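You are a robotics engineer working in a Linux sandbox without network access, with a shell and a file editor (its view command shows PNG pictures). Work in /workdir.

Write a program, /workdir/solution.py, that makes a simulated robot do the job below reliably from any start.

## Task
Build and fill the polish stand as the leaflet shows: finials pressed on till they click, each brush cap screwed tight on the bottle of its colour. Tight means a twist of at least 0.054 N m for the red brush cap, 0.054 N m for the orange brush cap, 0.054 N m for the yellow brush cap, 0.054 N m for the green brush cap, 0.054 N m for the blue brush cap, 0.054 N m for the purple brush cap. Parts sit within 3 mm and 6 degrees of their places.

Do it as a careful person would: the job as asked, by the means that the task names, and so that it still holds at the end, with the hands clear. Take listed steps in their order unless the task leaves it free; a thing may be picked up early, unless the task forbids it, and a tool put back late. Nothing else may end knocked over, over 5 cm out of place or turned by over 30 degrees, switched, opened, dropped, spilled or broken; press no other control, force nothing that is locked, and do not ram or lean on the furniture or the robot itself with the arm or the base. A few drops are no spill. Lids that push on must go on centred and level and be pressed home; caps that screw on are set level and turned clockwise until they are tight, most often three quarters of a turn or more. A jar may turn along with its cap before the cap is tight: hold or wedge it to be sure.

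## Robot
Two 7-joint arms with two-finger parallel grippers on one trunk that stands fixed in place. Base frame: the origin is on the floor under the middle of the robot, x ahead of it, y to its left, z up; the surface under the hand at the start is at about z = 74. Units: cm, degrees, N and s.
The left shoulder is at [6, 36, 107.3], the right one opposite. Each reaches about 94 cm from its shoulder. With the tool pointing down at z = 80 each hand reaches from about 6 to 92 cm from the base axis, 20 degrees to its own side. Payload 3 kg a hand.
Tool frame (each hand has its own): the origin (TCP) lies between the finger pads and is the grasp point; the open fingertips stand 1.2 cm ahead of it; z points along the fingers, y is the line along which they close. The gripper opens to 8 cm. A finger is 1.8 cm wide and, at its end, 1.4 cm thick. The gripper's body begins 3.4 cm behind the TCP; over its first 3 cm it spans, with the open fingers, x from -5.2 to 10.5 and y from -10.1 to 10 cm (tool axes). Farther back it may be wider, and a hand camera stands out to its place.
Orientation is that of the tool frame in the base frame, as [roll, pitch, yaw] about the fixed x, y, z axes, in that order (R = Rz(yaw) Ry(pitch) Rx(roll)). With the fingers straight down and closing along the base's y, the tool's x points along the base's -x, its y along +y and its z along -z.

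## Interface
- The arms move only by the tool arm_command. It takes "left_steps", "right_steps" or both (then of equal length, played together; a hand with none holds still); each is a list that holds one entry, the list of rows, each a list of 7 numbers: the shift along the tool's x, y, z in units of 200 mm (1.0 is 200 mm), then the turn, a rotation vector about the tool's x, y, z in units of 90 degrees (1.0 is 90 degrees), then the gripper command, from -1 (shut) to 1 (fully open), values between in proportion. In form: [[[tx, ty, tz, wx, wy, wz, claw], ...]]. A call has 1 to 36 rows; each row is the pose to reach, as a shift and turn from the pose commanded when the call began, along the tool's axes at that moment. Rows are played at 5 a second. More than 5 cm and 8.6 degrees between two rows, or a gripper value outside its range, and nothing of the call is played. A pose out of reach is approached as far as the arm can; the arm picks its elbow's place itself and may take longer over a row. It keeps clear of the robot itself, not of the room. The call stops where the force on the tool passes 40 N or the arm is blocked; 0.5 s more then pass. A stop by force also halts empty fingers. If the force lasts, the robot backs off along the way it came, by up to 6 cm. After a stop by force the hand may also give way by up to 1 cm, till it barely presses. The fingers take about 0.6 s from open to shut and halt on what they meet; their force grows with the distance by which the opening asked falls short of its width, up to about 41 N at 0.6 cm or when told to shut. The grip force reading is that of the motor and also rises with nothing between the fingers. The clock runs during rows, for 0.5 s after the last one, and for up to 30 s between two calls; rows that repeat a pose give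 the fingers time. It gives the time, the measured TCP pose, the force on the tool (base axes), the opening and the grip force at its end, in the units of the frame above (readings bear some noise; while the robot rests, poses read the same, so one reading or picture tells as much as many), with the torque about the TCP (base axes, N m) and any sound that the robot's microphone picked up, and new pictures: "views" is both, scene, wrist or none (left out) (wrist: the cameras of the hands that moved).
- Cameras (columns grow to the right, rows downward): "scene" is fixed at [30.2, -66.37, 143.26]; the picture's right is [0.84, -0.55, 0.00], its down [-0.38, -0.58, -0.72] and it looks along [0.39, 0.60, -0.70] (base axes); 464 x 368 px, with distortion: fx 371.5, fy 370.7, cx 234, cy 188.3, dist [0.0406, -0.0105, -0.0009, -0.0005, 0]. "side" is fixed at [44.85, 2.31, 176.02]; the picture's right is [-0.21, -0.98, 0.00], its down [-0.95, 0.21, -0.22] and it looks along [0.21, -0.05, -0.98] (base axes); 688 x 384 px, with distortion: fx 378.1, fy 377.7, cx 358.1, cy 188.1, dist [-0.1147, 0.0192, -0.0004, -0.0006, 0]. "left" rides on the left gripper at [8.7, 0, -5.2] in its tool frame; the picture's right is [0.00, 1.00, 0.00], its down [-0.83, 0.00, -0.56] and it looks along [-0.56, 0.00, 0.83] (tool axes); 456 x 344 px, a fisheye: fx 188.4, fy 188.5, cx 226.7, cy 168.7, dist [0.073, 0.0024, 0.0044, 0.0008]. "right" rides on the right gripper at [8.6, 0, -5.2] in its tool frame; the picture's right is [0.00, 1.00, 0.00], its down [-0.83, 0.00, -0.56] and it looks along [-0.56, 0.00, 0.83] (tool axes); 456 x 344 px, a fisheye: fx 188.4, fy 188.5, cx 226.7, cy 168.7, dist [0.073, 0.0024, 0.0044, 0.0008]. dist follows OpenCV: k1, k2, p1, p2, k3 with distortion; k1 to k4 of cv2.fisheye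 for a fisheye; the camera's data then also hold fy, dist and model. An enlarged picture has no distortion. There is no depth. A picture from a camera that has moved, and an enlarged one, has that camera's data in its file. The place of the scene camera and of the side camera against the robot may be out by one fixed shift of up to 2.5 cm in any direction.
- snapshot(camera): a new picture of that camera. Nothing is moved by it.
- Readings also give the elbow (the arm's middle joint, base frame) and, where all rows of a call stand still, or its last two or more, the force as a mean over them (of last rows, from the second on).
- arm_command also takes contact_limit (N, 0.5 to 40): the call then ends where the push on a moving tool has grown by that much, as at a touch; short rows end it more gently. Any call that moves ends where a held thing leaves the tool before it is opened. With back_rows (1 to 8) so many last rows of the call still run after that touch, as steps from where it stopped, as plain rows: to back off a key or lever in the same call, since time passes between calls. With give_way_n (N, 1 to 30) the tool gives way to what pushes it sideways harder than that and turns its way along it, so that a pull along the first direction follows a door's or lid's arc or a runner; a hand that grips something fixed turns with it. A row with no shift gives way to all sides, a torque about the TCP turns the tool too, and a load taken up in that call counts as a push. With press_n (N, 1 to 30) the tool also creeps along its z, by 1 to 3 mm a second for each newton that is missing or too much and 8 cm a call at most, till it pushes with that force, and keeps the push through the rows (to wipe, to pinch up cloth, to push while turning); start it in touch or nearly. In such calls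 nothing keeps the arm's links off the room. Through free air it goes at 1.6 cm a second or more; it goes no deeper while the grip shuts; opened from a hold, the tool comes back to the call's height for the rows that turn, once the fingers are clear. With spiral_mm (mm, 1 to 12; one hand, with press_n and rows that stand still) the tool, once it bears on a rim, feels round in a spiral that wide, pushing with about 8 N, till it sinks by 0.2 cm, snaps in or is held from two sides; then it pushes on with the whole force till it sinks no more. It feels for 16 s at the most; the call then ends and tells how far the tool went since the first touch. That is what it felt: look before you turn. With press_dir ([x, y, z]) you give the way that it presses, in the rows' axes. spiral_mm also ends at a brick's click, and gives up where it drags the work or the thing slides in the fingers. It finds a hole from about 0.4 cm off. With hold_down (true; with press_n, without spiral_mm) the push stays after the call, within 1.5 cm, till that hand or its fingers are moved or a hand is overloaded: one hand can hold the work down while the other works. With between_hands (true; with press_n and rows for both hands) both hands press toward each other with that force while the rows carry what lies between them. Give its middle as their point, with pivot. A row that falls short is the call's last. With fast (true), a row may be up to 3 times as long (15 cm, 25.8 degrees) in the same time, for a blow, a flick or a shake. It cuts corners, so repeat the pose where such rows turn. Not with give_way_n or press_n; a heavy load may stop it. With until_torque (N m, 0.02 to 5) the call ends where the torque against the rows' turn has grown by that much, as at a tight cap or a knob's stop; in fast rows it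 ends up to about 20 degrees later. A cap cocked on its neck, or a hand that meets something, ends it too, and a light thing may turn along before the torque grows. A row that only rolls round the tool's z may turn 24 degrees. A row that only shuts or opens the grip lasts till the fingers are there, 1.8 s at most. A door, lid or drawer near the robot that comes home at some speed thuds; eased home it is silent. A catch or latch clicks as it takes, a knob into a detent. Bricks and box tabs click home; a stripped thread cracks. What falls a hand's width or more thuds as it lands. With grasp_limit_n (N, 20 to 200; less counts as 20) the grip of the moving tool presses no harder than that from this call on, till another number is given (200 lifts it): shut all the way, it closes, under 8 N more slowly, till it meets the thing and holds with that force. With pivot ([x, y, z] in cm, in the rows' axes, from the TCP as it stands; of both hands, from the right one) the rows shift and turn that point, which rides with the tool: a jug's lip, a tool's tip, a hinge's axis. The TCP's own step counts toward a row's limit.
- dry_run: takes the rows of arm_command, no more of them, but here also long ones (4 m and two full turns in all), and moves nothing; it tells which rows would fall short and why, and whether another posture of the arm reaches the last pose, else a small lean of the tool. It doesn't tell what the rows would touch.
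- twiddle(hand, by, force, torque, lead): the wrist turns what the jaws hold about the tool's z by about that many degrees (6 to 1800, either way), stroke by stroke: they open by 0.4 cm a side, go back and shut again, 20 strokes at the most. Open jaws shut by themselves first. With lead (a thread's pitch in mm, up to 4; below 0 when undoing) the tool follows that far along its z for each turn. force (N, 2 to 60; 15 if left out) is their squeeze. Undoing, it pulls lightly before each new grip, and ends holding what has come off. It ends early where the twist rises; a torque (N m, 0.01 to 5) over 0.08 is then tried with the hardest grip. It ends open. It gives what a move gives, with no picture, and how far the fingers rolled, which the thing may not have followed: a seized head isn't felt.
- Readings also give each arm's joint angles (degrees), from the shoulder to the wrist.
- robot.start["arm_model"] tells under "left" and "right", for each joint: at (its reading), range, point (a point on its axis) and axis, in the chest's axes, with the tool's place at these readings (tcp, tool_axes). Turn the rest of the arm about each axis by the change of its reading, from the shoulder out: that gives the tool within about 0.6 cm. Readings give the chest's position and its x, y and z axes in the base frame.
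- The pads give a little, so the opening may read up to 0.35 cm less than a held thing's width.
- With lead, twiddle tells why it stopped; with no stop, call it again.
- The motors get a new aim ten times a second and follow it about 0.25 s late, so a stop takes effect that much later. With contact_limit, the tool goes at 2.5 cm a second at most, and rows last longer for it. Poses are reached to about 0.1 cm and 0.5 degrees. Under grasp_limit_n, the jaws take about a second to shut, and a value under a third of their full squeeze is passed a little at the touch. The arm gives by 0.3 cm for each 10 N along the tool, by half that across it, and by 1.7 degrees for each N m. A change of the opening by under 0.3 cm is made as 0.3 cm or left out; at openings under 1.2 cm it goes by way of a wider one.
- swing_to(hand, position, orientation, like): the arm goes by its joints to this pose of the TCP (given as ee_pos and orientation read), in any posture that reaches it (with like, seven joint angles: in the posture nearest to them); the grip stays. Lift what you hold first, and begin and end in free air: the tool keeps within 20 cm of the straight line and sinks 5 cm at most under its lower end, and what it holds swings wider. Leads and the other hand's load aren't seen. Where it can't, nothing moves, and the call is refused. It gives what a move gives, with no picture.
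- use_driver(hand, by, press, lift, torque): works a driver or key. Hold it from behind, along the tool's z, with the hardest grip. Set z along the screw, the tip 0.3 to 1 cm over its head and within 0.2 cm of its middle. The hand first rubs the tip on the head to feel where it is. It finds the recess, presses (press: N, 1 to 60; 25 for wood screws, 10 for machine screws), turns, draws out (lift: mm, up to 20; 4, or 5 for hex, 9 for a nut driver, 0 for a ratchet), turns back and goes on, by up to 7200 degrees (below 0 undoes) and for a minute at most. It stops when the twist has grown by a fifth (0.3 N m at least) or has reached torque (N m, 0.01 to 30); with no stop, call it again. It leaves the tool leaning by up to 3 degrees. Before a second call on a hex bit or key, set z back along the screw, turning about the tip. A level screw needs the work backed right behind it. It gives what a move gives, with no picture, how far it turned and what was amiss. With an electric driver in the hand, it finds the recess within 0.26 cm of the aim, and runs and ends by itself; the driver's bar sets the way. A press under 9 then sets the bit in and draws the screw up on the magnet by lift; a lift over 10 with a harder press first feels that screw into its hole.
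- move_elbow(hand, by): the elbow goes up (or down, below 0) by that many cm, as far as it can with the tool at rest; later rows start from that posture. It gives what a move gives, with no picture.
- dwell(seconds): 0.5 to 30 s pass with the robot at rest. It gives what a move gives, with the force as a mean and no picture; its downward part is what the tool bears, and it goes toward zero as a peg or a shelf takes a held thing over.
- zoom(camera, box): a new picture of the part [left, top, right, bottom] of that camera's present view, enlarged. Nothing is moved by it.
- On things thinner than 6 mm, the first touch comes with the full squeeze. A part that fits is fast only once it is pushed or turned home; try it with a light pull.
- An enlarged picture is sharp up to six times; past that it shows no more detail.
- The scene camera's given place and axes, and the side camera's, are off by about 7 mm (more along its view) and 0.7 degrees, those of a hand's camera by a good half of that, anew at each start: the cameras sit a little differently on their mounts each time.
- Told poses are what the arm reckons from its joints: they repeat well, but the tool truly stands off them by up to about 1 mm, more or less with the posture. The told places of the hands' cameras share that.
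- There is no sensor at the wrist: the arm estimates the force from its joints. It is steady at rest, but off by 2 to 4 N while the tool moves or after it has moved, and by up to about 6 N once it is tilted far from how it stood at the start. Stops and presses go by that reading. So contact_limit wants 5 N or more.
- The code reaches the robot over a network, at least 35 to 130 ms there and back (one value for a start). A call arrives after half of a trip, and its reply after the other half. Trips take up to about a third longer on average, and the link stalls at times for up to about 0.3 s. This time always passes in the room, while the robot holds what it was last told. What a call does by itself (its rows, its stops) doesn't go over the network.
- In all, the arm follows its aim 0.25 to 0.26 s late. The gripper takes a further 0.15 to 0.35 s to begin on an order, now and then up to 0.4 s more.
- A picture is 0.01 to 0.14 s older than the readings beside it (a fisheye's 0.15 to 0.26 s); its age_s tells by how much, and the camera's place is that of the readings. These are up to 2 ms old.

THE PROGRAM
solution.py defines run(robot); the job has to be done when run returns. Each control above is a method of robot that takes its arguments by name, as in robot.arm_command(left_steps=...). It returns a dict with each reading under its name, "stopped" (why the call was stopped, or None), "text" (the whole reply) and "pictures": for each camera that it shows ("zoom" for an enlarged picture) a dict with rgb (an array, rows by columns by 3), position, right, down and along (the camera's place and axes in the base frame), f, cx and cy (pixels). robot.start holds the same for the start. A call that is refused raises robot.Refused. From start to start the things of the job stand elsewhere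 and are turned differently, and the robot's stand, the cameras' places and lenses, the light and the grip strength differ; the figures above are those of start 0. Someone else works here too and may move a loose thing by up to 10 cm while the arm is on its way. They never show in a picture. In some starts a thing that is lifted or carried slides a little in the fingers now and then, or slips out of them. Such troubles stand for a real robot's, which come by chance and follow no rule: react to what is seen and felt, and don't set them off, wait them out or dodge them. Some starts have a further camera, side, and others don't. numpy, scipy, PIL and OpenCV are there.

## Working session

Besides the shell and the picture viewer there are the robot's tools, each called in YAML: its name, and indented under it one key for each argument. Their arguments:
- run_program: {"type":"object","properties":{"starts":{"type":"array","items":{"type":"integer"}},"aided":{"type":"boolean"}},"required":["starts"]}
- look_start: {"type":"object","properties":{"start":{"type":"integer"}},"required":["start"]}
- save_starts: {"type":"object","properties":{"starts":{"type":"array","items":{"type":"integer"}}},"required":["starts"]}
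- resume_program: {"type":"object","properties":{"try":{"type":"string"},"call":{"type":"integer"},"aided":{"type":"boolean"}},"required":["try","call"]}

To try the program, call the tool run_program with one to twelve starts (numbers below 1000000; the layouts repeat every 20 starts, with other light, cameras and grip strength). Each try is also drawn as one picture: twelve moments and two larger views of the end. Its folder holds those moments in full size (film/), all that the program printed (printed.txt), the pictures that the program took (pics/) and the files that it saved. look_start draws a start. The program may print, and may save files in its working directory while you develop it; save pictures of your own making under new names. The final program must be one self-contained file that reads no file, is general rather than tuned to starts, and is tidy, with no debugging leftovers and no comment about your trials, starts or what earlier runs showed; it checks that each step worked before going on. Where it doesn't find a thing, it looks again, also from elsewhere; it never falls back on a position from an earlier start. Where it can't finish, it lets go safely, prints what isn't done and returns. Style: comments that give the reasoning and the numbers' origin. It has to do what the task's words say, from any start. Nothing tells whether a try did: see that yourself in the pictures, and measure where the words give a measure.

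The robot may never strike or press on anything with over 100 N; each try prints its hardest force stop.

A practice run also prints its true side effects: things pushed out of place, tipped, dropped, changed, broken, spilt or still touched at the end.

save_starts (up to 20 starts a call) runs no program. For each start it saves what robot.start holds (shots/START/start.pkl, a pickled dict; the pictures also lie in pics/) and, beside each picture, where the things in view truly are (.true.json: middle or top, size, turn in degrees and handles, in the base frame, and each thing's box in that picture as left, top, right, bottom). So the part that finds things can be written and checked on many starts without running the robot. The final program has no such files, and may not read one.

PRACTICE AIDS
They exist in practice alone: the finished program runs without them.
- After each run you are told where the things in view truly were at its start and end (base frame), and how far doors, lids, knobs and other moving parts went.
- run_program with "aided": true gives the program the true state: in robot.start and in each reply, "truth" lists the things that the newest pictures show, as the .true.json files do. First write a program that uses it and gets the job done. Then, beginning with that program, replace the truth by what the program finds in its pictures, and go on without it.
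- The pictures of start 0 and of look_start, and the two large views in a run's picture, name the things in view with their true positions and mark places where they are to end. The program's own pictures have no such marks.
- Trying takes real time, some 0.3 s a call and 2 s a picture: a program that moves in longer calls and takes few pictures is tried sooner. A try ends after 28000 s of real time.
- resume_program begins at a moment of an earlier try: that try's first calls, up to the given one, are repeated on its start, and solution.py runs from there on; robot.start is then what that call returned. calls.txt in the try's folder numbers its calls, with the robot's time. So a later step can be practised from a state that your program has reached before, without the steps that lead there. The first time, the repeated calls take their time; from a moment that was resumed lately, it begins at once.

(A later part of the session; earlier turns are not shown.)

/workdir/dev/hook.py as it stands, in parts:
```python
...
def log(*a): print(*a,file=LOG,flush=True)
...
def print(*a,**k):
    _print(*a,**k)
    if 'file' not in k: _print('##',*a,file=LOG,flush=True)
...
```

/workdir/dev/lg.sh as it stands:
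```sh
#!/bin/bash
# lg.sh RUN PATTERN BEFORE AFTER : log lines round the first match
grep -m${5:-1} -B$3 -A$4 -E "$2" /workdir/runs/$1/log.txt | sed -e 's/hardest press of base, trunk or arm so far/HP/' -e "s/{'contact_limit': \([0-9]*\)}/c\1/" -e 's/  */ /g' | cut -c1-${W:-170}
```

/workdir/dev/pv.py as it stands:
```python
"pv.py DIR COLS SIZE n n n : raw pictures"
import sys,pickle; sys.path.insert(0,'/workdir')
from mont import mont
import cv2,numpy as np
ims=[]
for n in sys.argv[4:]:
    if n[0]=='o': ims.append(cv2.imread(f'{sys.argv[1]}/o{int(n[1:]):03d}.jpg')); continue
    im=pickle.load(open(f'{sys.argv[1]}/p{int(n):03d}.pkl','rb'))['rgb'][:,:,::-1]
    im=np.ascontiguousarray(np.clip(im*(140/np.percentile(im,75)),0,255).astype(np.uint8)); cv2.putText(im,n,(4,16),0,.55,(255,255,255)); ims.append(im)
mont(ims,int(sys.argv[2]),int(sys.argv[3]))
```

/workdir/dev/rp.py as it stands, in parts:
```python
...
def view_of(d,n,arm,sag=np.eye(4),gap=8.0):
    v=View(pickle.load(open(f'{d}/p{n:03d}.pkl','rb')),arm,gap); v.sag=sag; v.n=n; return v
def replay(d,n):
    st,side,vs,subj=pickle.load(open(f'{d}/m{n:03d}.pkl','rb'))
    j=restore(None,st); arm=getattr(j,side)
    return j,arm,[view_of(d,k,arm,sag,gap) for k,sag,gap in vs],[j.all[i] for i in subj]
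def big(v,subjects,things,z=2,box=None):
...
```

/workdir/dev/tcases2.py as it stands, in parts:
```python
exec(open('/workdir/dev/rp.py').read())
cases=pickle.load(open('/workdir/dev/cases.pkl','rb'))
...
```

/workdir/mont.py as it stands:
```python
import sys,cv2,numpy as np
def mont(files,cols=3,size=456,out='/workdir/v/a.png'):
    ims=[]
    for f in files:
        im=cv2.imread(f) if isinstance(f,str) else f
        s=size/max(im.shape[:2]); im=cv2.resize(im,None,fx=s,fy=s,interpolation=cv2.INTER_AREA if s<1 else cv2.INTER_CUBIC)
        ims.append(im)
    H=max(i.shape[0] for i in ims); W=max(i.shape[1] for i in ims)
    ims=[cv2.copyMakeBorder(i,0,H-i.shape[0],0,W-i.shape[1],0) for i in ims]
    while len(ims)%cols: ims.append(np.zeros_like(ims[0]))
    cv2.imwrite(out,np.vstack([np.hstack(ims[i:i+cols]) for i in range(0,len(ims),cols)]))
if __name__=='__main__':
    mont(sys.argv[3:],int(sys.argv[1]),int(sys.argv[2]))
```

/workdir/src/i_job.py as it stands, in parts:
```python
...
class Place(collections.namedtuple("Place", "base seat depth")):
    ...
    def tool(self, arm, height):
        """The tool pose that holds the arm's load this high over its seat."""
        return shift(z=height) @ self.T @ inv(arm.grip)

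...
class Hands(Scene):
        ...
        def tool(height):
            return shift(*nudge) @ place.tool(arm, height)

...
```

```bash
cd /workdir && cat > dev/stat.py <<'EOF'
import sys,re,glob
for d in sorted(sum((glob.glob(f'/workdir/runs/{a}*') for a in sys.argv[1:]),[])):
    txt=open(d+'/log.txt').read().split('==== STEP ')[1:]
    out=[]
    for s in txt:
        name=' '.join(s.split('\n')[0].split()[:-2])
        n=len(re.findall('> hover|> peck',s))
        mis=re.findall(r'> misfit ([\d.]+)',s)
        seat=re.findall(r'> seated \D*([\d.]+) \[(.*)\]',s)
        bad=[f'{e}:{v.split()[2]}' for e,v in seat if float(e)<0.72 or abs(float(v.split()[2]))>0.15]
        if n>1 or bad or any(float(m)>0.25 for m in mis): out.append(f'{name} n={n} mis={mis} {bad or ""}')
    print(d[-12:],' | '.join(out).replace("'",""))
EOF
python3 dev/stat.py 037; W=210 dev/lg.sh 037_start119 "^630 " 0 60 | grep -v "measure"
```

```text
037_start112 green cap n=2 mis=[0.62, 0.11]  | purple cap n=2 mis=[0.60, 0.01]  | blue cap n=2 mis=[0.53, 0.05] 
037_start113 orange cap n=5 mis=[0.62, 0.64, 0.64, 0.66, 0.07]  | red cap n=1 mis=[0.02] [0.97:0.16] | yellow cap n=4 mis=[0.65, 0.65, 0.63, 0.03] 
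037_start114 purple bottle n=1 mis=[0.06] [0.14:-0.26] | red bottle n=1 mis=[0.16] [0.70:-0.02] | red cap n=2 mis=[0.61, 0.02]  | blue cap n=1 mis=[0.02] [0.98:-0.18] | sign n=1 mis=[0.28] 
037_start115 purple bottle n=1 mis=[0.01] [0.16:0.2] | orange bottle n=1 mis=[0.01] [0.19:0.35] | red cap n=4 mis=[0.60, 0.61, 0.64, 0.03]  | sign n=1 mis=[0.27] 
037_start116 red bottle n=1 mis=[0.02] [0.69:-0.] | red cap n=2 mis=[0.61, 0.03]  | green cap n=2 mis=[0.57, 0.03]  | blue cap n=4 mis=[0.62, 0.66, 0.65, 0.03] 
037_start117 blue bottle n=0 mis=[] [0.16:-0.51, 0.17:-0.02, 0.18:-0.35, 0.17:-0.34, 0.15:-0.32]
037_start118 riser n=1 mis=[0.10] [0.00:0., 0.00:0., 0.24:0.29, 0.20:0.36, 0.17:0.37] | orange cap n=6 mis=[0.68, 0.66, 0.67, 0.58, 0.03]  | red cap n=2 mis=[0.61, 0.01] 
037_start119 well bar n=1 mis=[0.04] [0.00:0.] | green bottle n=5 mis=[0.52, 0.22]  | blue cap n=13 mis=[0.54, 0.53, 0.52, 0.52, 0.54, 0.54, 0.09, 0.51, 0.53, 0.55, 0.51, 0.54, 0.06] [0.93:-0.21] | sign n=3 mis=[0.15] 
037_start120 red bottle n=1 mis=[0.04] [0.16:-0.33] | red cap n=2 mis=[0.59, 0.01] 
037_start122 finial n=2 mis=[0.69, 0.09]  | yellow cap n=2 mis=[0.67, 0.05]  | purple cap n=2 mis=[0.57, 0.02]  | sign n=1 mis=[0.06] [0.56:-0.15, 0.51:0.01, 0.52:0.32, 0.67:0.39]
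037_start128 riser n=1 mis=[0.14] [0.19:-0.01, 0.17:0.16] | finial n=2 mis=[0.67, 0.06]  | red bottle n=1 mis=[0.05] [0.22:-0.17] | yellow cap n=2 mis=[0.58, 0.02] 
037_start130 
630 1317 l 8 [65.63, -17.1, 91.27] [-179.9, 24.0, 95.8] F [1.0, -1.3, -0.9] g 2.37 0.0 
 > seated blue cap 0.97 [-0. -0. 0.01 -0.01 -0.1 -0. ]
632 1322 l 20 [57.35, 58.24, 104.41] [-179.7, 1.4, 176.0] F [1.2, -1.0, 0.1] g 2.37 0.1 
633 1323 l 4 [56.97, 62.04, 105.01] [-179.9, -0.1, 179.8] F [1.9, 0.1, 0.9] g 2.37 0.0 
634 1325 r 2 [56.95, -61.98, 105.03] [-180.0, 0.1, -179.9] F [-2.6, -0.7, -0.2] g 2.99 0.1 
635 1328 r 15 [65.55, -17.29, 92.47] [-179.9, 0.0, -114.4] F [-3.0, -2.9, 0.3] g 2.99 0.1 
 > confirm blue cap 0.99 [ 0.09 -0.21 0. -0. -0. 0. ]
637 1330 r 3 c10 [65.52, -17.54, 89.92] [-179.9, 0.0, -114.4] F [-2.4, -0.9, -0.2] g 2.99 0.0 
638 1333 r 11 c10 [65.54, -17.55, 86.37] [-179.9, 0.0, -114.4] F [-2.5, -2.2, 2.1] g 2.99 0.0 
639 1379 r twiddle {'hand': 'right', 'by': 720, 'torque': 0.14, 'lead': 3} [65.55, -17.68, 86.02] [179.7, 0.2, -135.3] F [-0.8, 0.0, -0.5] g 2.78 0.1 fingers rolled: 551.0 | strokes: 6 | stopped: the twist at t
640 1391 r twiddle {'hand': 'right', 'by': 720, 'torque': 0.14, 'lead': 3} [65.57, -17.67, 86.03] [179.7, 0.3, -147.9] F [-2.6, -1.5, 0.7] g 2.78 0.0 fingers rolled: 3.0 | strokes: 2 | stopped: the twist at the
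641 1392 r 2 [65.57, -17.67, 86.03] [179.7, 0.3, -147.9] F [-2.5, -1.6, 0.6] g 3.48 0.0 
642 1394 r 8 [65.58, -17.66, 91.01] [179.7, 0.3, -147.9] F [-2.2, -1.6, -2.4] g 3.48 0.0 
 > seated blue cap 0.93 [ 0.15 -0.27 -0.21 0.17 1.22 -0.03]
644 1396 r 2 [65.58, -17.66, 91.0] [179.7, 0.3, -147.9] F [-2.1, -1.7, -2.4] g 2.99 0.1 
645 1397 r 4 [65.57, -17.67, 92.21] [179.7, 0.3, -147.9] F [-1.6, -1.7, -1.2] g 2.99 0.0 
 > confirm blue cap 0.99 [ 0.1 -0.34 0. -0. 0. -0. ]
647 1399 r 3 c10 [65.58, -18.1, 89.6] [179.7, 0.3, -148.0] F [-2.0, -1.8, 0.8] g 2.99 0.0 
648 1402 r 11 c10 [65.61, -18.07, 86.16] [179.7, 0.3, -147.9] F [-1.5, -1.6, 1.0] g 2.99 0.1 
649 1438 r twiddle {'hand': 'right', 'by': -720, 'lead': -3} [65.46, -17.76, 87.19] [-179.8, -0.8, 61.8] F [-3.2, -1.3, -1.7] g 1.69 19.2 fingers rolled: -570.0 | strokes: 4 | stopped: it has come off its threa
## Setback at the blue cap: the blue cap did not run down its thread.
650 1440 r 2 [65.46, -17.76, 87.19] [-179.8, -0.8, 61.8] F [-3.3, -1.3, -1.7] g 2.39 0.0 
651 1442 r 10 c15 [65.46, -17.77, 91.17] [-179.8, -0.8, 61.8] F [-1.5, -2.3, -0.5] g 2.39 0.0 
652 1447 r 20 [61.09, -17.46, 98.15] [-179.7, -6.7, -89.5] F [-1.8, -1.8, -0.3] g 2.39 0.1 
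653 1451 r 15 [58.44, -17.27, 102.31] [180.0, -9.8, -179.8] F [-0.5, -1.2, 0.1] g 2.39 0.0 
655 1454 r 14 [64.39, -21.91, 102.83] [-179.8, -15.2, -105.0] F [-2.8, -0.1, 0.3] g 2.39 0.1 
 > group slab 0.74 [ 64.42 -17.53 74. 0. -0. -98.71]
 > found blue cap [ 65.57 -17.57 83.68 0. -0. -9.31]
657 1466 r 2 [64.39, -21.91, 102.82] [-179.8, -15.2, -105.0] F [-2.6, -0.1, 0.3] g 2.99 0.1 
658 1468 r 7 [65.57, -17.56, 92.4] [180.0, -0.1, -114.3] F [-2.0, -1.8, -0.4] g 2.99 0.1 
 > confirm blue cap 1.00 [-0.01 -0.22 0. -0. -0. -0. ]
660 1470 r 3 c10 [65.51, -17.74, 89.93] [180.0, -0.2, -114.3] F [-1.7, -0.4, 1.3] g 2.99 0.1 
661 1472 r 11 c10 [65.54, -17.74, 86.39] [180.0, -0.1, -114.3] F [-1.4, -1.6, 1.3] g 2.99 0.0 
662 1519 r twiddle {'hand': 'right', 'by': 720, 'torque': 0.14, 'lead': 3} [65.59, -17.72, 86.1] [179.8, -0.1, -137.2] F [-0.4, -3.2, -0.3] g 2.78 0.0 fingers rolled: 551.0 | strokes: 6 | stopped: the twist at 
663 1532 r twiddle {'hand': 'right', 'by': 720, 'torque': 0.14, 'lead': 3} [65.56, -17.7, 86.1] [179.8, -0.1, -147.8] F [-2.1, -2.1, 0.2] g 2.78 0.1 fingers rolled: 9.0 | strokes: 2 | stopped: the twist at the 
664 1533 r 2 [65.56, -17.7, 86.1] [179.8, -0.1, -147.8] F [-2.0, -2.0, 0.2] g 3.48 0.0 
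665 1535 r 8 [65.6, -17.72, 91.05] [179.8, -0.1, -147.8] F [-1.5, -2.4, 0.6] g 3.48 0.0 
 > seated blue cap 0.99 [ 0.02 0.02 -0.03 0.04 0.43 0. ]
== saved 17 call 666
==== STEP sign cpu 120
667 1540 r 15 [56.99, -61.97, 105.08] [-179.8, 0.0, -179.8] F [-1.8, -1.7, 0.8] g 3.48 0.1 
668 dry_run every row is in reach
 > plan left 0 [ -6.14 0. 15.72 0. 142.5 -0. ] 0.57
669 1541 l 2 [56.95, 62.03, 104.97] [-179.9, -0.1, 179.8] F [2.2, 0.8, 0.2] g 1.56 0.1 
670 1545 l 18 [71.28, 4.99, 103.11] [-180.0, 37.5, 113.2] F [1.3, -1.1, 0.8] g 1.56 0.2 
 > confirm sign 0.89 [-0.14 -0.01 -0. 0. 0. 0.04]
672 1553 l 18 c10 [84.12, 10.57, 93.53] [-180.0, 37.5, 113.2] F [0.4, -2.6, 2.0] g 1.56 0.0 
673 1556 l 11 c10 [84.14, 10.64, 90.03] [-180.0, 37.5, 113.2] F [1.7, -2.5, 2.9] g 1.56 0.1 
674 1557 l 2 [84.14, 10.64, 90.04] [-180.0, 37.5, 113.2] F [1.7, -2.5, 2.9] g 1.56 0.1 
675 1558 l 2 [84.14, 10.64, 90.03] [-180.0, 37.5, 113.2] F [1.6, -2.6, 2.9] g 0.39 34.5 
676 1562 l 15 [84.17, 10.59, 95.51] [-180.0, 37.4, 113.2] F [2.1, -1.9, -1.1] g 0.39 34.0 
677 dry_run every row is in reach
678 1564 l 7 [71.39, -12.38, 95.53] [-179.8, 37.4, 81.8] F [3.0, -1.9, -0.6] g 0.39 34.0 
679 1565 l 4 [71.39, -12.39, 93.29] [179.9, 37.5, 81.6] F [2.7, -1.7, -0.6] g 0.39 33.9 
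```

```bash
cd /workdir && W=230 dev/lg.sh 037_start128 "STEP riser" 0 95 | grep -v "measure" | grep -v "^ [a-z]* [a-z]* *(arr"; echo ......; W=210 dev/lg.sh 037_start122 "> down" 0 30 
```

```text
==== STEP riser cpu 36
 > plan riser right [ 0.86 -0. 2.58 177.27 -0. 31.26] 2.85
28 88 l 18 [56.99, 61.99, 105.02] [-180.0, -0.2, 180.0] F [0.0, -1.5, -0.7] g 8.0 0.0 
29 89 r 2 [57.0, -61.96, 104.96] [-179.9, -0.2, 180.0] F [-0.2, -0.7, 0.9] g 5.8 0.2 
30 93 r 17 [83.25, -52.59, 82.58] [-179.8, -20.0, -93.2] F [-0.9, 0.1, -0.3] g 5.8 0.0 
 > confirm riser 0.94 [-0.11 0.02 0. 0. -0. 0.01]
32 95 r 3 c10 [83.33, -52.53, 80.31] [-179.8, -20.0, -93.2] F [-1.0, -0.3, 1.4] g 5.8 0.1 
33 96 r 11 c10 [83.4, -52.58, 78.88] [-179.7, -19.6, -93.1] F [-0.6, 1.4, -0.5] g 5.8 0.1 stopped in row 6 (right hand): TOUCH
## Setback at the riser: the right hand was stopped: stopped in row 6 (right hand): the force on the tool changed by as much as was asked; the commanded pose now lies on the row's line, as far along as the tool got.
34 98 r 2 [83.32, -52.51, 78.83] [-179.8, -20.1, -93.1] F [0.4, 0.9, -0.1] g 6.5 0.2 
35 100 r 10 c15 [83.3, -52.5, 82.75] [179.8, -20.4, -93.0] F [-1.9, 0.4, -0.3] g 6.5 0.0 
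36 104 r 16 [76.32, -51.54, 102.34] [-179.7, -10.4, 180.0] F [-1.5, -1.4, -0.1] g 6.5 0.0 
 > resync [ 0.08 0.18 -0.04]
38 108 r 13 [81.5, -56.31, 102.88] [179.8, -15.1, -105.1] F [0.2, -2.0, -2.8] g 6.5 0.1 
 > seated riser 0.19 [ 0.03 0.02 -0.01 0.04 0.38 0.09]
 > found riser [ 83.33 -51.7 74. -0. -0. -93.03]
 > plan riser right [ -1.14 0. 2.58 177.27 -0. 31.26] 3.15
40 113 r 2 [81.5, -56.31, 102.88] [179.8, -15.1, -105.1] F [0.4, -2.2, -2.8] g 5.8 0.0 
41 115 r 9 [83.44, -50.65, 82.71] [179.9, -19.8, -93.0] F [-0.1, 0.0, 0.1] g 5.8 0.0 
 > confirm riser 0.94 [-0.02 -0.01 -0. 0. -0. 0.09]
43 117 r 3 c10 [83.47, -50.6, 80.14] [180.0, -19.8, -93.0] F [0.5, -0.1, -0.1] g 5.8 0.1 
44 119 r 11 c10 [83.52, -50.63, 78.05] [-179.7, -19.7, -93.1] F [-0.8, 1.5, -0.9] g 5.8 0.0 stopped in row 7 (right hand): TOUCH
## Setback at the riser: the right hand was stopped: stopped in row 7 (right hand): the force on the tool changed by as much as was asked; the commanded pose now lies on the row's line, as far along as the tool got.
45 121 r 2 [83.45, -50.6, 78.13] [179.7, -19.7, -92.9] F [-0.9, 0.3, -0.8] g 6.5 0.0 
46 123 r 10 c15 [83.34, -50.59, 82.25] [179.1, -20.1, -92.7] F [-0.2, 0.6, -2.4] g 6.5 0.1 
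47 127 r 16 [76.31, -51.64, 102.46] [-179.9, -10.8, 179.9] F [-0.9, -1.7, -2.6] g 6.5 0.0 
 > resync [0.09 0.1 0.18]
49 131 r 13 [81.46, -56.33, 102.83] [180.0, -15.1, -105.0] F [1.2, 0.2, -0.9] g 6.5 0.1 
 > seated riser 0.17 [ 0.02 0.01 0.16 -0.03 0.5 0.04]
 > found riser [ 83.35 -51.71 74. 0. -0. -92.94]
 > plan riser right [ 0.93 -0. 2.59 179.32 -0. 15.69] 3.28
51 136 r 2 [81.45, -56.33, 102.83] [180.0, -15.1, -105.0] F [1.3, -0.1, -1.3] g 5.8 0.1 
52 138 r 9 [83.4, -52.7, 82.66] [-179.8, -10.2, -92.9] F [-0.7, 0.6, -1.4] g 5.8 0.0 
 > confirm riser 0.96 [-0.05 -0.03 -0. 0. -0. -0.02]
54 140 r 3 c10 [83.44, -52.63, 80.18] [-179.8, -10.2, -92.9] F [-1.0, -0.2, 1.7] g 5.8 0.1 
55 143 r 11 c10 [83.67, -52.69, 76.98] [-178.5, -10.1, -93.0] F [-2.2, -0.1, 6.8] g 5.8 0.1 
56 145 r 2 [83.44, -52.63, 76.72] [-179.6, -9.9, -93.0] F [1.2, 0.3, 3.2] g 4.6 24.0 
 > grip [ 0.03 -0. 0.19 -0.41 0.09 -0.25]
58 147 r 8 [83.41, -52.68, 82.14] [-179.8, -9.8, -93.0] F [0.0, 0.8, -4.4] g 4.6 24.3 
59 149 r 2 [83.42, -52.67, 86.27] [-179.9, -9.8, -93.0] F [-0.2, 0.9, -2.7] g 4.6 23.3 
60 151 r 11 [65.67, -28.34, 86.19] [-179.6, -10.0, -66.6] F [-0.2, -0.7, -0.8] g 4.6 24.3 
 > in hand 0.99 58.20
63 154 r 6 [65.63, -28.27, 85.1] [-179.6, -10.0, -66.6] F [-1.4, 1.2, -0.8] g 4.6 24.0 
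 > hover [ 0.04 0.01 6.11 0.02 -0.25 -0.18]
64 156 r 11 c8 [65.65, -28.3, 84.1] [-179.6, -10.0, -66.5] F [-1.1, 0.9, 0.9] g 4.6 23.8 
 > entry [ 0.08 0.01 5.11 0.02 -0.25 -0.08] None
65 161 r 20 c18 [65.63, -28.29, 79.17] [-179.6, -10.0, -66.6] F [-0.8, -0.4, 0.0] g 4.6 23.8 
66 162 r 2 c18 [65.64, -28.28, 78.95] [-179.4, -10.2, -66.6] F [-1.8, -0.8, 1.7] g 4.6 24.2 
 > deep [ 0.07 0.03 -0.04 0.22 -0.45 -0.14]
 > in hand 1.00 48.50
 > misfit 0.14
68 163 r 2 [65.65, -28.28, 78.91] [-179.4, -10.1, -66.6] F [-0.7, -0.8, 1.2] g 5.3 0.0 
69 166 r 8 [65.67, -28.25, 83.89] [-179.4, -10.1, -66.6] F [0.2, 1.0, 0.5] g 5.3 0.0 
 > seated riser 0.78 [ 0.04 0.02 -0.02 -0.08 0.11 -0.18]
== saved 01 call 70
==== STEP well bar cpu 45
 > plan well bar right [ 3. 0. 1.5 127.28 -127.28 -0. ] 1.67
71 167 r 2 [65.67, -28.25, 83.88] [-179.4, -10.1, -66.5] F [0.2, 1.1, 0.6] g 4.5 0.0 
72 168 r 1 [65.67, -28.27, 85.83] [-179.4, -10.1, -66.5] F [3.1, 1.2, -0.9] g 4.5 0.1 
73 172 r 16 [56.44, -62.32, 85.87] [179.8, 0.2, 178.1] F [0.6, 0.8, 0.5] g 4.5 0.0 
74 174 r 5 [56.39, -62.37, 81.35] [179.9, 0.1, 178.3] F [-1.0, -0.9, -0.6] g 4.5 0.2 
 > confirm well bar 0.95 [-0.02 0.08 0. 0. 0. -0.09]
76 175 r 3 c10 [56.49, -62.37, 79.02] [179.9, 0.1, 178.3] F [1.6, -0.3, 0.0] g 4.5 0.0 
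77 178 r 11 c10 [56.53, -62.41, 75.48] [179.9, 0.2, 178.3] F [-1.4, -1.1, 1.2] g 4.5 0.1 
78 180 r 2 [56.53, -62.42, 75.47] [179.9, 0.1, 178.3] F [-2.6, -0.7, 1.8] g 3.23 23.7 
......
 > down [-0.52 -0.08 -0.11 -0.11 1.64 -0.21]
 > in hand 0.49 120.20
 > slid? -126.63 16.96 0.79 [ 0.03 0.06 0.06 -0.14 -1.52 -0.08]
 > misfit 0.06
522 1214 l 2 [74.25, -14.04, 90.19] [179.9, 50.3, 87.1] F [1.7, 1.0, -2.4] g 1.08 0.1 
523 1217 l 8 [74.25, -14.04, 95.12] [179.8, 50.4, 87.1] F [2.7, 0.3, -2.8] g 1.08 0.0 
524 1221 l 20 [56.89, 62.04, 104.91] [-179.9, -0.2, 180.0] F [1.1, 0.5, -1.8] g 1.08 0.1 
525 1222 l 3 [56.91, 62.04, 104.89] [180.0, -0.2, 180.0] F [1.5, 1.1, -2.0] g 1.08 0.0 
526 dry_run every row is in reach
527 1224 r 4 [58.51, -28.46, 102.05] [-179.9, 25.0, -152.6] F [2.3, 2.7, -0.1] g 3.46 0.0 
 measure [142] sag [ 0.02 -0.07 0.02] slab 0.85/55 [0.02 0. 0.06] riser 0.87/28 [0.02 0.02 0.1 ] well bar 0.54/70 [0.05 0.02 0.1 ] well bar 0.72/80 [ 0.04 -0.07 -0.01]
 > seated sign 0.75 [-0.04 0.03 -0. -0.88 -0.07 -0.33]
## Setback at the sign: the sign does not sit in its place.
529 1227 r 11 [66.81, -20.38, 102.24] [-180.0, -10.0, -179.9] F [1.8, -0.1, 0.2] g 3.46 0.0 
531 1230 r 14 [72.8, -25.0, 102.76] [-179.8, -15.0, -104.9] F [2.6, 0.8, 1.2] g 3.46 0.0 
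 > seated sign 0.56 [-0.03 0.09 -0.15 0.16 -0.78 -0.22]
533 1236 r 20 [73.98, -20.28, 103.24] [179.8, -25.1, 120.3] F [2.4, -0.1, 0.3] g 3.46 0.1 
534 1237 r 2 [73.97, -20.27, 103.23] [179.8, -25.1, 120.4] F [2.5, -0.1, 0.3] g 3.46 0.2 
 > seated sign 0.51 [-0.09 0. 0.01 0.26 0.66 -0.37]
536 1241 r 14 [57.91, -0.1, 106.94] [179.9, 0.2, -179.7] F [2.1, 1.9, 0.3] g 3.46 0.0 
 > seated sign 0.52 [-0.11 0.1 0.32 0.66 0.59 -0.47]
538 1244 r 7 [69.91, -8.06, 106.98] [-179.8, 25.1, -179.6] F [2.3, 1.1, 0.9] g 3.46 0.1 
 > seated sign 0.67 [-0.07 0.06 0.39 0.52 -0.63 0.23]
540 1247 r 9 [75.99, -28.06, 107.0] [-179.9, 0.2, -179.7] F [0.0, 0.3, 0.8] g 3.46 0.1 
 > seated sign 0.81 [-0.03 0.03 -0.04 -1.1 -0.29 -0.07]
542 1250 r 8 [58.01, -26.09, 107.01] [-179.9, 0.1, -179.7] F [0.7, 0.4, -0.4] g 3.46 0.0 
 > seated sign 0.82 [-0.03 0.01 -0.05 -1.17 -0.3 -0.12]
544 1254 r 10 [58.09, -52.14, 107.04] [-179.9, 0.1, -179.7] F [0.4, 0.4, 1.2] g 3.46 0.0 
 > seated sign 0.79 [-0.07 0.03 -0.05 -1.13 -0.26 -0.21]
546 1258 r 14 [40.0, -16.19, 106.98] [-179.9, 0.1, -179.8] F [2.5, 0.1, -0.4] g 3.46 0.0 
 > seated sign 0.77 [-0.05 0.03 0.02 -0.8 -0.2 -0.11]
```

```bash
cd /workdir && W=200 dev/lg.sh 037_start119 "STEP green bottle" 0 75 | cut -c1-200 | grep -v "^[0-9]* [0-9]* . [0-9]* \[" ; echo ....; W=200 dev/lg.sh 037_start118 "STEP orange cap" 0 30 | grep -v "^[0-9]* [0-9]* . [0-9]* \["; python3 dev/pv.py runs/037_start128 3 420 o14 o17 o20; grep leaflet runs/037_start128/log.txt
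```

```text
==== STEP green bottle cpu 53
 > plan green bottle left [ 0. 0.1 3.19 119.27 119.27 -15.7 ] 1.28
 > confirm green bottle 1.00 [-0.05 -0. 0. -0. -0. -0.3 ]
 measure [46] sag [ 0. 0.11 -0.04] green bottle 0.99/110 [ 0. 0.03 -0.05]
158 286 l 3 c10 [61.42, 20.71, 80.66] [180.0, 15.2, 97.2] F [1.8, -0.9, 0.5] g 3.82 0.0 
159 288 l 11 c10 [61.44, 20.71, 77.13] [180.0, 15.2, 97.2] F [2.2, -1.3, 0.8] g 3.82 0.0 
 measure [47] sag [ 0.02 0. -0.05] green bottle 0.98/51 [-0.07 0.01 -0.06]
 > grip [ 0.04 -0.05 -0.07 0.06 -0.05 -0.07]
 > in hand 0.97 53.70
 measure [48, 49] sag [-0. 0.06 -0.02] slab 0.97/111 [-0.15 0.04 0.05] riser 1.00/16 [-0.17 0.04 0.05] well bar 1.00/129 [-0.19 0.07 0.11] well bar 0.99/70 [-0.21 -0. 0.08]
 measure [48, 49] sag [-0. 0.06 -0.03] slab 0.94/111 [ 0. 0. -0.02] riser 0.96/16 [ 0. -0. -0.01] well bar 0.93/129 [ 0. -0. -0.] well bar 0.96/67 [-0.02 -0. -0.01] green bottle 0.90/111 [ 0.05 0. -0.
 > hover [-0.01 -0.08 1.8 0.12 0.29 -0.19]
169 302 l 11 c8 [66.47, -11.6, 83.47] [179.9, 15.0, 81.2] F [1.8, -1.7, 0.9] g 2.57 33.5 
 > entry [-0.05 -0.03 0.75 0.12 0.29 -0.19] None
170 303 l 5 c18 [66.52, -11.62, 82.75] [179.8, 15.0, 81.2] F [1.7, -1.5, 2.2] g 2.57 34.5 
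 > deep [ 0.01 -0.04 0.03 0.12 0.19 -0.17]
 > in hand 0.82 24.40
 > slid? 6.74 26.60 0.92 [ 0.05 -0.01 0.28 -0.11 11.33 0.03]
 > misfit 0.52
 > in hand 0.87 66.40
 > slid? 31.56 48.98 0.95 [-0.37 0. 0.17 -0.02 -0.53 0.03]
 measure [51, 52] sag [-0.01 0.03 0.02] slab 0.95/152 [0.03 0.02 0.04] riser 1.00/16 [0.01 0.02 0.03] well bar 0.93/151 [0.01 0.01 0.01] well bar 0.98/74 [0.03 0.01 0. ]
 measure [51, 52] sag [-0.01 0.04 0.04] slab 0.87/152 [-0.01 -0.01 -0.07] riser 1.00/16 [-0. -0.01 -0.06] well bar 0.92/152 [-0.01 0.01 0. ] well bar 0.95/74 [-0.03 -0. -0.06] green bottle 0.68/159 [-
 > hover [ 0.02 -0.08 1.72 0.04 -0.28 -0.03]
177 318 l 11 c8 [66.53, -11.44, 83.87] [180.0, 26.3, 81.2] F [2.9, -1.5, 3.2] g 2.57 33.8 
 > entry [-0. -0.1 0.9 0.04 0.08 -0.11] None
178 319 l 5 c18 [66.6, -11.38, 83.82] [179.6, 26.8, 81.0] F [0.0, 0.3, 15.9] g 2.57 34.4 
 > deep [ 0.08 -0.05 0.85 -0.46 -0.27 -0.13]
179 320 l 2 c18 [66.62, -11.36, 83.82] [179.6, 26.8, 81.1] F [0.1, 0.5, 15.9] g 2.57 33.6 
 > deep [ 0.09 -0.03 0.85 -0.46 -0.28 -0.03]
180 321 l 2 c18 [66.62, -11.35, 83.82] [179.6, 26.8, 81.1] F [0.2, 0.7, 15.8] g 2.57 34.1 
 > deep [ 0.09 -0.02 0.85 -0.46 -0.28 -0.03]
 > in hand 0.88 66.40
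 > slid? 34.35 49.86 0.96 [-0.24 -0.01 0.12 0.03 -0.32 -0.04]
 measure [53, 54] sag [-0.01 0.06 -0.05] slab 0.97/152 [-0.02 0.03 0.08] riser 1.00/16 [-0.04 0.04 0.08] well bar 0.94/151 [-0.02 0.02 0.02] well bar 0.98/71 [-0.02 0.03 0.06]
 measure [53, 54] sag [-0.01 0.06 -0.03] slab 0.87/152 [-0.01 -0.01 -0.07] riser 1.00/16 [-0. -0.01 -0.06] well bar 0.93/151 [-0.01 0.01 -0.01] well bar 0.95/75 [-0.01 -0. -0.04] green bottle 0.77/155
 > hover [ 0.05 -0.08 1.75 -0.19 -0.19 0.1 ]
186 333 l 11 c8 [66.62, -11.32, 83.84] [179.7, 26.6, 81.2] F [2.0, -1.7, 3.0] g 2.57 33.9 
 > entry [ 0.05 -0.11 0.86 -0.29 -0.19 0.1 ] None
187 334 l 5 c18 [66.64, -11.31, 83.81] [179.7, 27.0, 81.2] F [-2.8, 1.2, 15.3] g 2.57 34.1 
 > deep [ 0.07 -0.12 0.83 -0.69 -0.19 0.1 ]
188 335 l 2 c18 [66.64, -11.3, 83.81] [179.7, 27.0, 81.2] F [-2.7, 1.4, 15.1] g 2.57 33.9 
 > deep [ 0.07 -0.11 0.83 -0.69 -0.19 0.1 ]
189 336 l 2 c18 [66.65, -11.3, 83.81] [179.7, 27.0, 81.2] F [-2.7, 1.3, 15.1] g 2.57 33.7 
 > deep [ 0.08 -0.11 0.83 -0.69 -0.19 0.1 ]
 > in hand 0.95 63.40
 measure [55, 56] sag [-0.02 0.06 -0. ] slab 0.95/151 [0.02 0. 0.08] riser 1.00/16 [0.01 0.01 0.07] well bar 0.97/151 [ 0.01 -0.01 0.02] well bar 0.99/72 [0.03 0.01 0.02]
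 measure [55, 56] sag [-0.02 0.06 0.01] slab 0.86/151 [-0. -0. -0.06] riser 1.00/16 [-0. -0.01 -0.06] well bar 0.94/152 [-0.01 0.01 -0.01] well bar 0.95/72 [-0.02 -0. -0.05] green bottle 0.72/155 [-0.
 > hover [-0.16 -0.11 1.78 -0.2 -0.11 0.14]
195 346 l 12 c8 [66.51, -11.19, 83.8] [179.5, 26.6, 81.2] F [4.4, -3.1, 2.7] g 2.57 34.2 
 > entry [-0.06 -0.05 0.83 -0.3 -0.29 0.23] None
196 347 l 5 c18 [66.56, -11.19, 83.77] [179.5, 27.0, 81.0] F [0.1, -0.3, 14.6] g 2.57 34.1 
 > deep [-0.01 -0.07 0.8 -0.7 -0.29 0.03]
197 348 l 2 c18 [66.59, -11.19, 83.79] [179.5, 26.9, 81.1] F [0.1, 1.1, 14.7] g 2.57 34.2 
 > deep [ 0.02 -0.06 0.82 -0.6 -0.29 0.13]
198 349 l 2 c18 [66.61, -11.19, 83.79] [179.5, 26.9, 81.1] F [0.5, 0.8, 14.5] g 2.57 34.5 
 > deep [ 0.04 -0.05 0.82 -0.6 -0.29 0.13]
....
==== STEP orange cap cpu 62
 > plan orange cap right [ -0.05 -0.09 2.69 -83.33 144.33 10.97] 0.74
 > confirm orange cap 0.98 [-0.02 -0.05 -0. 0. 0. -0. ]
 measure [86] sag [ 0.02 -0.08 -0.03] orange cap 0.93/44 [0. 0.01 0.01]
298 514 r 3 c10 [76.31, 1.42, 83.64] [-180.0, 15.1, -119.9] F [0.0, -2.0, 0.1] g 2.95 0.1 
299 516 r 11 c10 [76.31, 1.36, 80.03] [-180.0, 15.0, -119.9] F [0.1, -1.6, 0.6] g 2.95 0.0 
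 measure [87] sag [ 0.04 0.01 -0. ] orange cap 0.72/25 [ 0.02 -0.09 0.02]
 > grip [ 0.04 -0.03 -0.11 0.11 0. 0.01]
 > in hand 0.88 57.00
 > slid? 29.32 18.79 0.84 [ 0.14 0. -0.14 -0.14 -0.33 0.04]
 measure [88, 89] sag [ 0.04 -0.06 0.07] slab 0.97/70 [-0. -0.1 0.07] riser 0.82/41 [-0.03 -0.12 0.06] well bar 0.70/168 [ 0.08 -0.02 0.01] well bar 0.82/97 [ 0.02 -0.06 0.09] orange bottle 0.95/222 [
 measure [88, 89] sag [ 0.05 -0.06 0.07] slab 0.92/70 [-0. -0.01 0.03] riser 0.82/42 [-0. -0. 0.01] well bar 0.68/168 [ 0.01 -0. 0.01] well bar 0.76/96 [-0. -0.01 0.06] orange bottle 0.88/221 [-0.01 0
 > hover [-0. 0. 3.8 -0.09 0.12 0.17]
309 535 r 12 c8 [58.91, -16.11, 85.64] [-180.0, 14.9, -118.1] F [-0.4, -2.7, 2.0] g 1.68 22.7 
 > entry [ 0.01 -0.03 2.81 -0.09 0.12 0.17] None
310 538 r 13 c18 [58.99, -16.08, 83.51] [-180.0, 14.9, -118.1] F [-5.2, -2.3, 12.9] g 1.68 22.7 
 > deep [ 0.08 -0. 0.68 -0.09 0.12 0.17]
311 539 r 2 c18 [59.01, -16.07, 83.51] [-179.9, 14.9, -118.1] F [-4.6, -2.2, 12.8] g 1.68 22.7 
 > deep [ 0.11 0.01 0.68 -0.13 0.04 0.14]
312 540 r 2 c18 [59.01, -16.07, 83.51] [-179.8, 15.0, -118.1] F [-3.3, -1.4, 12.3] g 1.68 23.1 
   leaflet (array([100.58,  57.96,  74.3 ]), -134.3)[ WARN:0@0.008] global loadsave.cpp:275 findDecoder imread_('runs/037_start128/o014.jpg'): can't open/read file: check file path/integrity
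[ WARN:0@0.008] global loadsave.cpp:275 findDecoder imread_('runs/037_start128/o017.jpg'): can't open/read file: check file path/integrity
Traceback (most recent call last):
  File "/workdir/dev/pv.py", line 10, in <module>
    mont(ims,int(sys.argv[2]),int(sys.argv[3]))
    ~~~~^^^^^^^^^^^^^^^^^^^^^^^^^^^^^^^^^^^^^^^
  File "/workdir/mont.py", line 6, in mont
    s=size/max(im.shape[:2]); im=cv2.resize(im,None,fx=s,fy=s,interpolation=cv2.INTER_AREA if s<1 else cv2.INTER_CUBIC)
               ^^^^^^^^
AttributeError: 'NoneType' object has no attribute 'shape'
```

View /workdir/runs/037_start128/film.png

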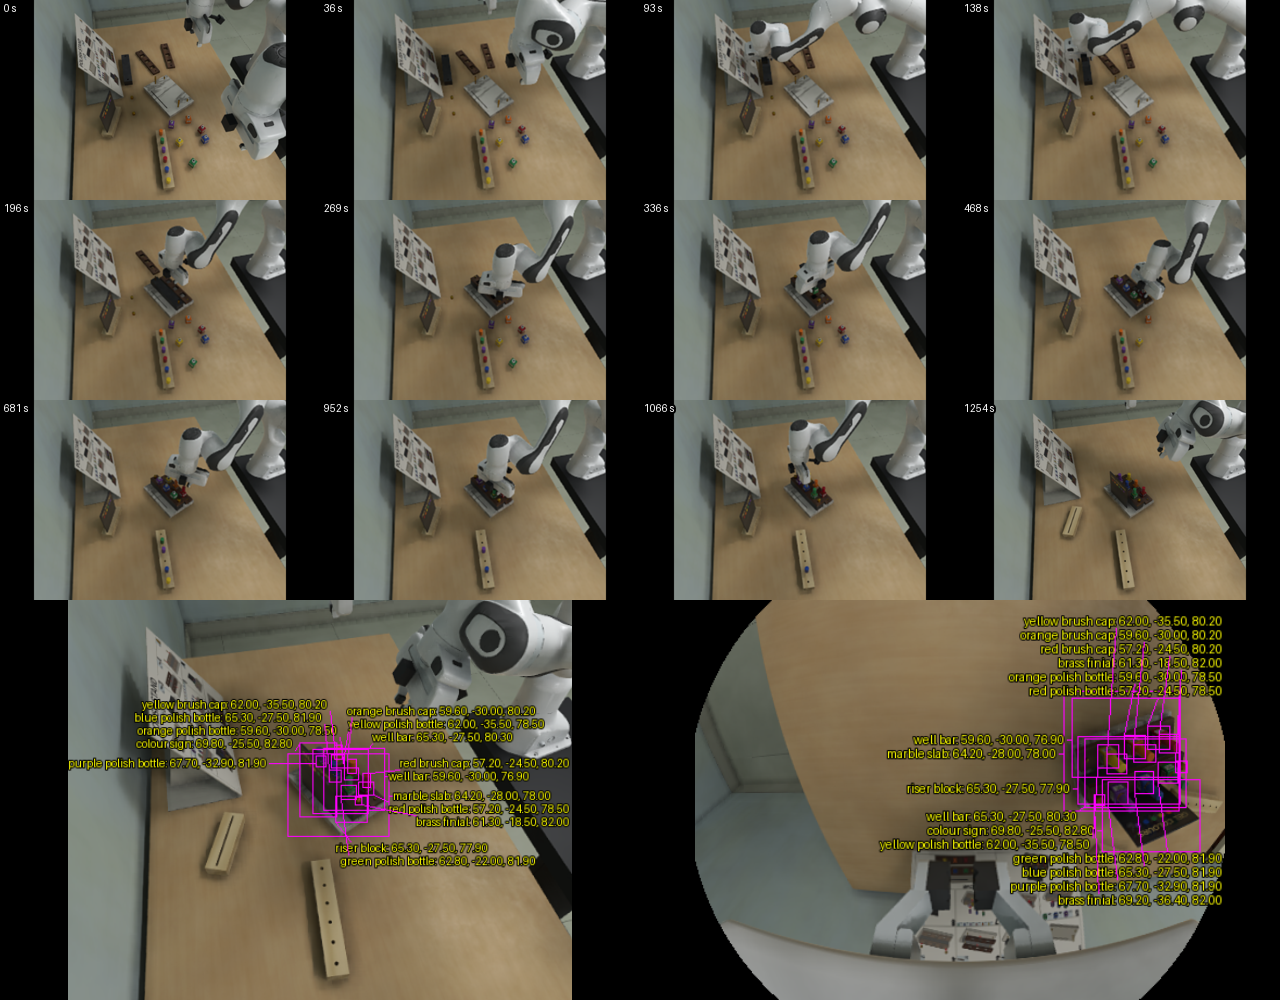

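```bash
cd /workdir && for d in runs/03[0-7]*; do s=${d##*start}; l=$(grep -m1 "^ *leaflet " $d/log.txt); [ -n "$l" ] && echo "$((s%20)) $d $l"; done | sort -n; cat > /tmp/a.py <<'EOF'
exec(open('/workdir/dev/rp.py').read())
D='runs/037_start119'
ims=[]
for n in (49,52,56):
    j,arm,views,subj=replay(D,n)
    v=views[-1]; t=arm.held; t.T=v.tool@arm.grip
    ims.append(big(v,[t],j.things,1))
    if n==49:
        g=arm.grip.copy()
    else:
        t.T=v.tool@g; ims.append(big(v,[t],j.things,1))
j,arm,views,subj=replay(D,49)
v=view_of(D,50,arm,arm.sag,2.57); t=arm.held; t.T=v.tool@g; ims.insert(1,big(v,[t],j.things,1))
mont(ims,3,520)
EOF
python3 /tmp/a.py
```

```text
0 runs/031_start60    leaflet (array([ 87.03, -27.72,  74.3 ]), -98.2)
0 runs/033_start100    leaflet (array([ 87.29, -27.63,  74.3 ]), -98.2)
0 runs/037_start120    leaflet (array([ 87.09, -27.74,  74.3 ]), -98.3)
1 runs/032_start41    leaflet (array([ 86.98, -38.53,  74.3 ]), -88.2)
1 runs/033_start101    leaflet (array([ 86.91, -38.62,  74.3 ]), -88.2)
2 runs/033_start102    leaflet (array([ 88.6, -34.5,  74.3]), -75.4)
2 runs/037_start122    leaflet (array([ 87.31, -33.53,  74.3 ]), -79.0)
3 runs/033_start103    leaflet (array([ 89.97, -25.26,  74.3 ]), -87.4)
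4 runs/033_start104    leaflet (array([ 86.82, -37.3 ,  74.3 ]), -99.0)
5 runs/033_start105    leaflet (array([ 85.84, -29.07,  74.3 ]), -90.2)
6 runs/033_start106    leaflet (array([ 88.42, -31.48,  74.3 ]), -97.5)
7 runs/033_start107    leaflet (array([ 88.45, -33.24,  74.3 ]), -95.9)
8 runs/030_start88    leaflet (array([ 89.11, -53.33,  74.3 ]), -87.0)
8 runs/032_start48    leaflet (array([ 88.93, -53.44,  74.3 ]), -87.1)
8 runs/033_start108    leaflet (array([ 89.28, -54.19,  74.3 ]), -86.7)
8 runs/037_start128    leaflet (array([100.58,  57.96,  74.3 ]), -134.3)
9 runs/032_start49    leaflet (array([ 91.08, -39.94,  74.3 ]), -89.0)
9 runs/033_start109    leaflet (array([ 90.9 , -40.17,  74.3 ]), -89.3)
10 runs/030_start90    leaflet (array([ 87.12, -16.73,  74.3 ]), -79.4)
10 runs/031_start50    leaflet (array([ 87.18, -16.7 ,  74.3 ]), -79.6)
10 runs/032_start50    leaflet (array([ 87.  , -17.37,  74.3 ]), -83.1)
10 runs/033_start110    leaflet (array([ 86.98, -17.54,  74.3 ]), -81.4)
10 runs/037_start130    leaflet (array([ 87.25, -16.63,  74.3 ]), -79.6)
11 runs/033_start111    leaflet (array([ 88.59, -30.08,  74.3 ]), -94.9)
12 runs/037_start112    leaflet (array([ 90.84, -37.48,  74.3 ]), -90.2)
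13 runs/031_start53    leaflet (array([ 88.99, -42.73,  74.3 ]), -77.0)
13 runs/037_start113    leaflet (array([ 87.67, -41.9 ,  74.3 ]), -77.8)
14 runs/037_start114    leaflet (array([ 87.13, -32.53,  74.3 ]), -82.3)
15 runs/037_start115    leaflet (array([ 89.72, -29.49,  74.3 ]), -90.5)
16 runs/032_start56    leaflet (array([ 85.36, -30.39,  74.3 ]), -95.7)
16 runs/037_start116    leaflet (array([ 85.36, -30.44,  74.3 ]), -95.8)
17 runs/032_start57    leaflet (array([ 86.17, -31.48,  74.3 ]), -98.9)
17 runs/037_start117    leaflet (array([ 86.31, -31.63,  74.3 ]), -98.9)
18 runs/037_start118    leaflet (array([ 87.49, -31.7 ,  74.3 ]), -80.8)
19 runs/037_start119    leaflet (array([ 88.64, -34.94,  74.3 ]), -79.8)grep: runs/034_start104/log.txt: No such file or directory
grep: runs/035_start104/log.txt: No such file or directory
```

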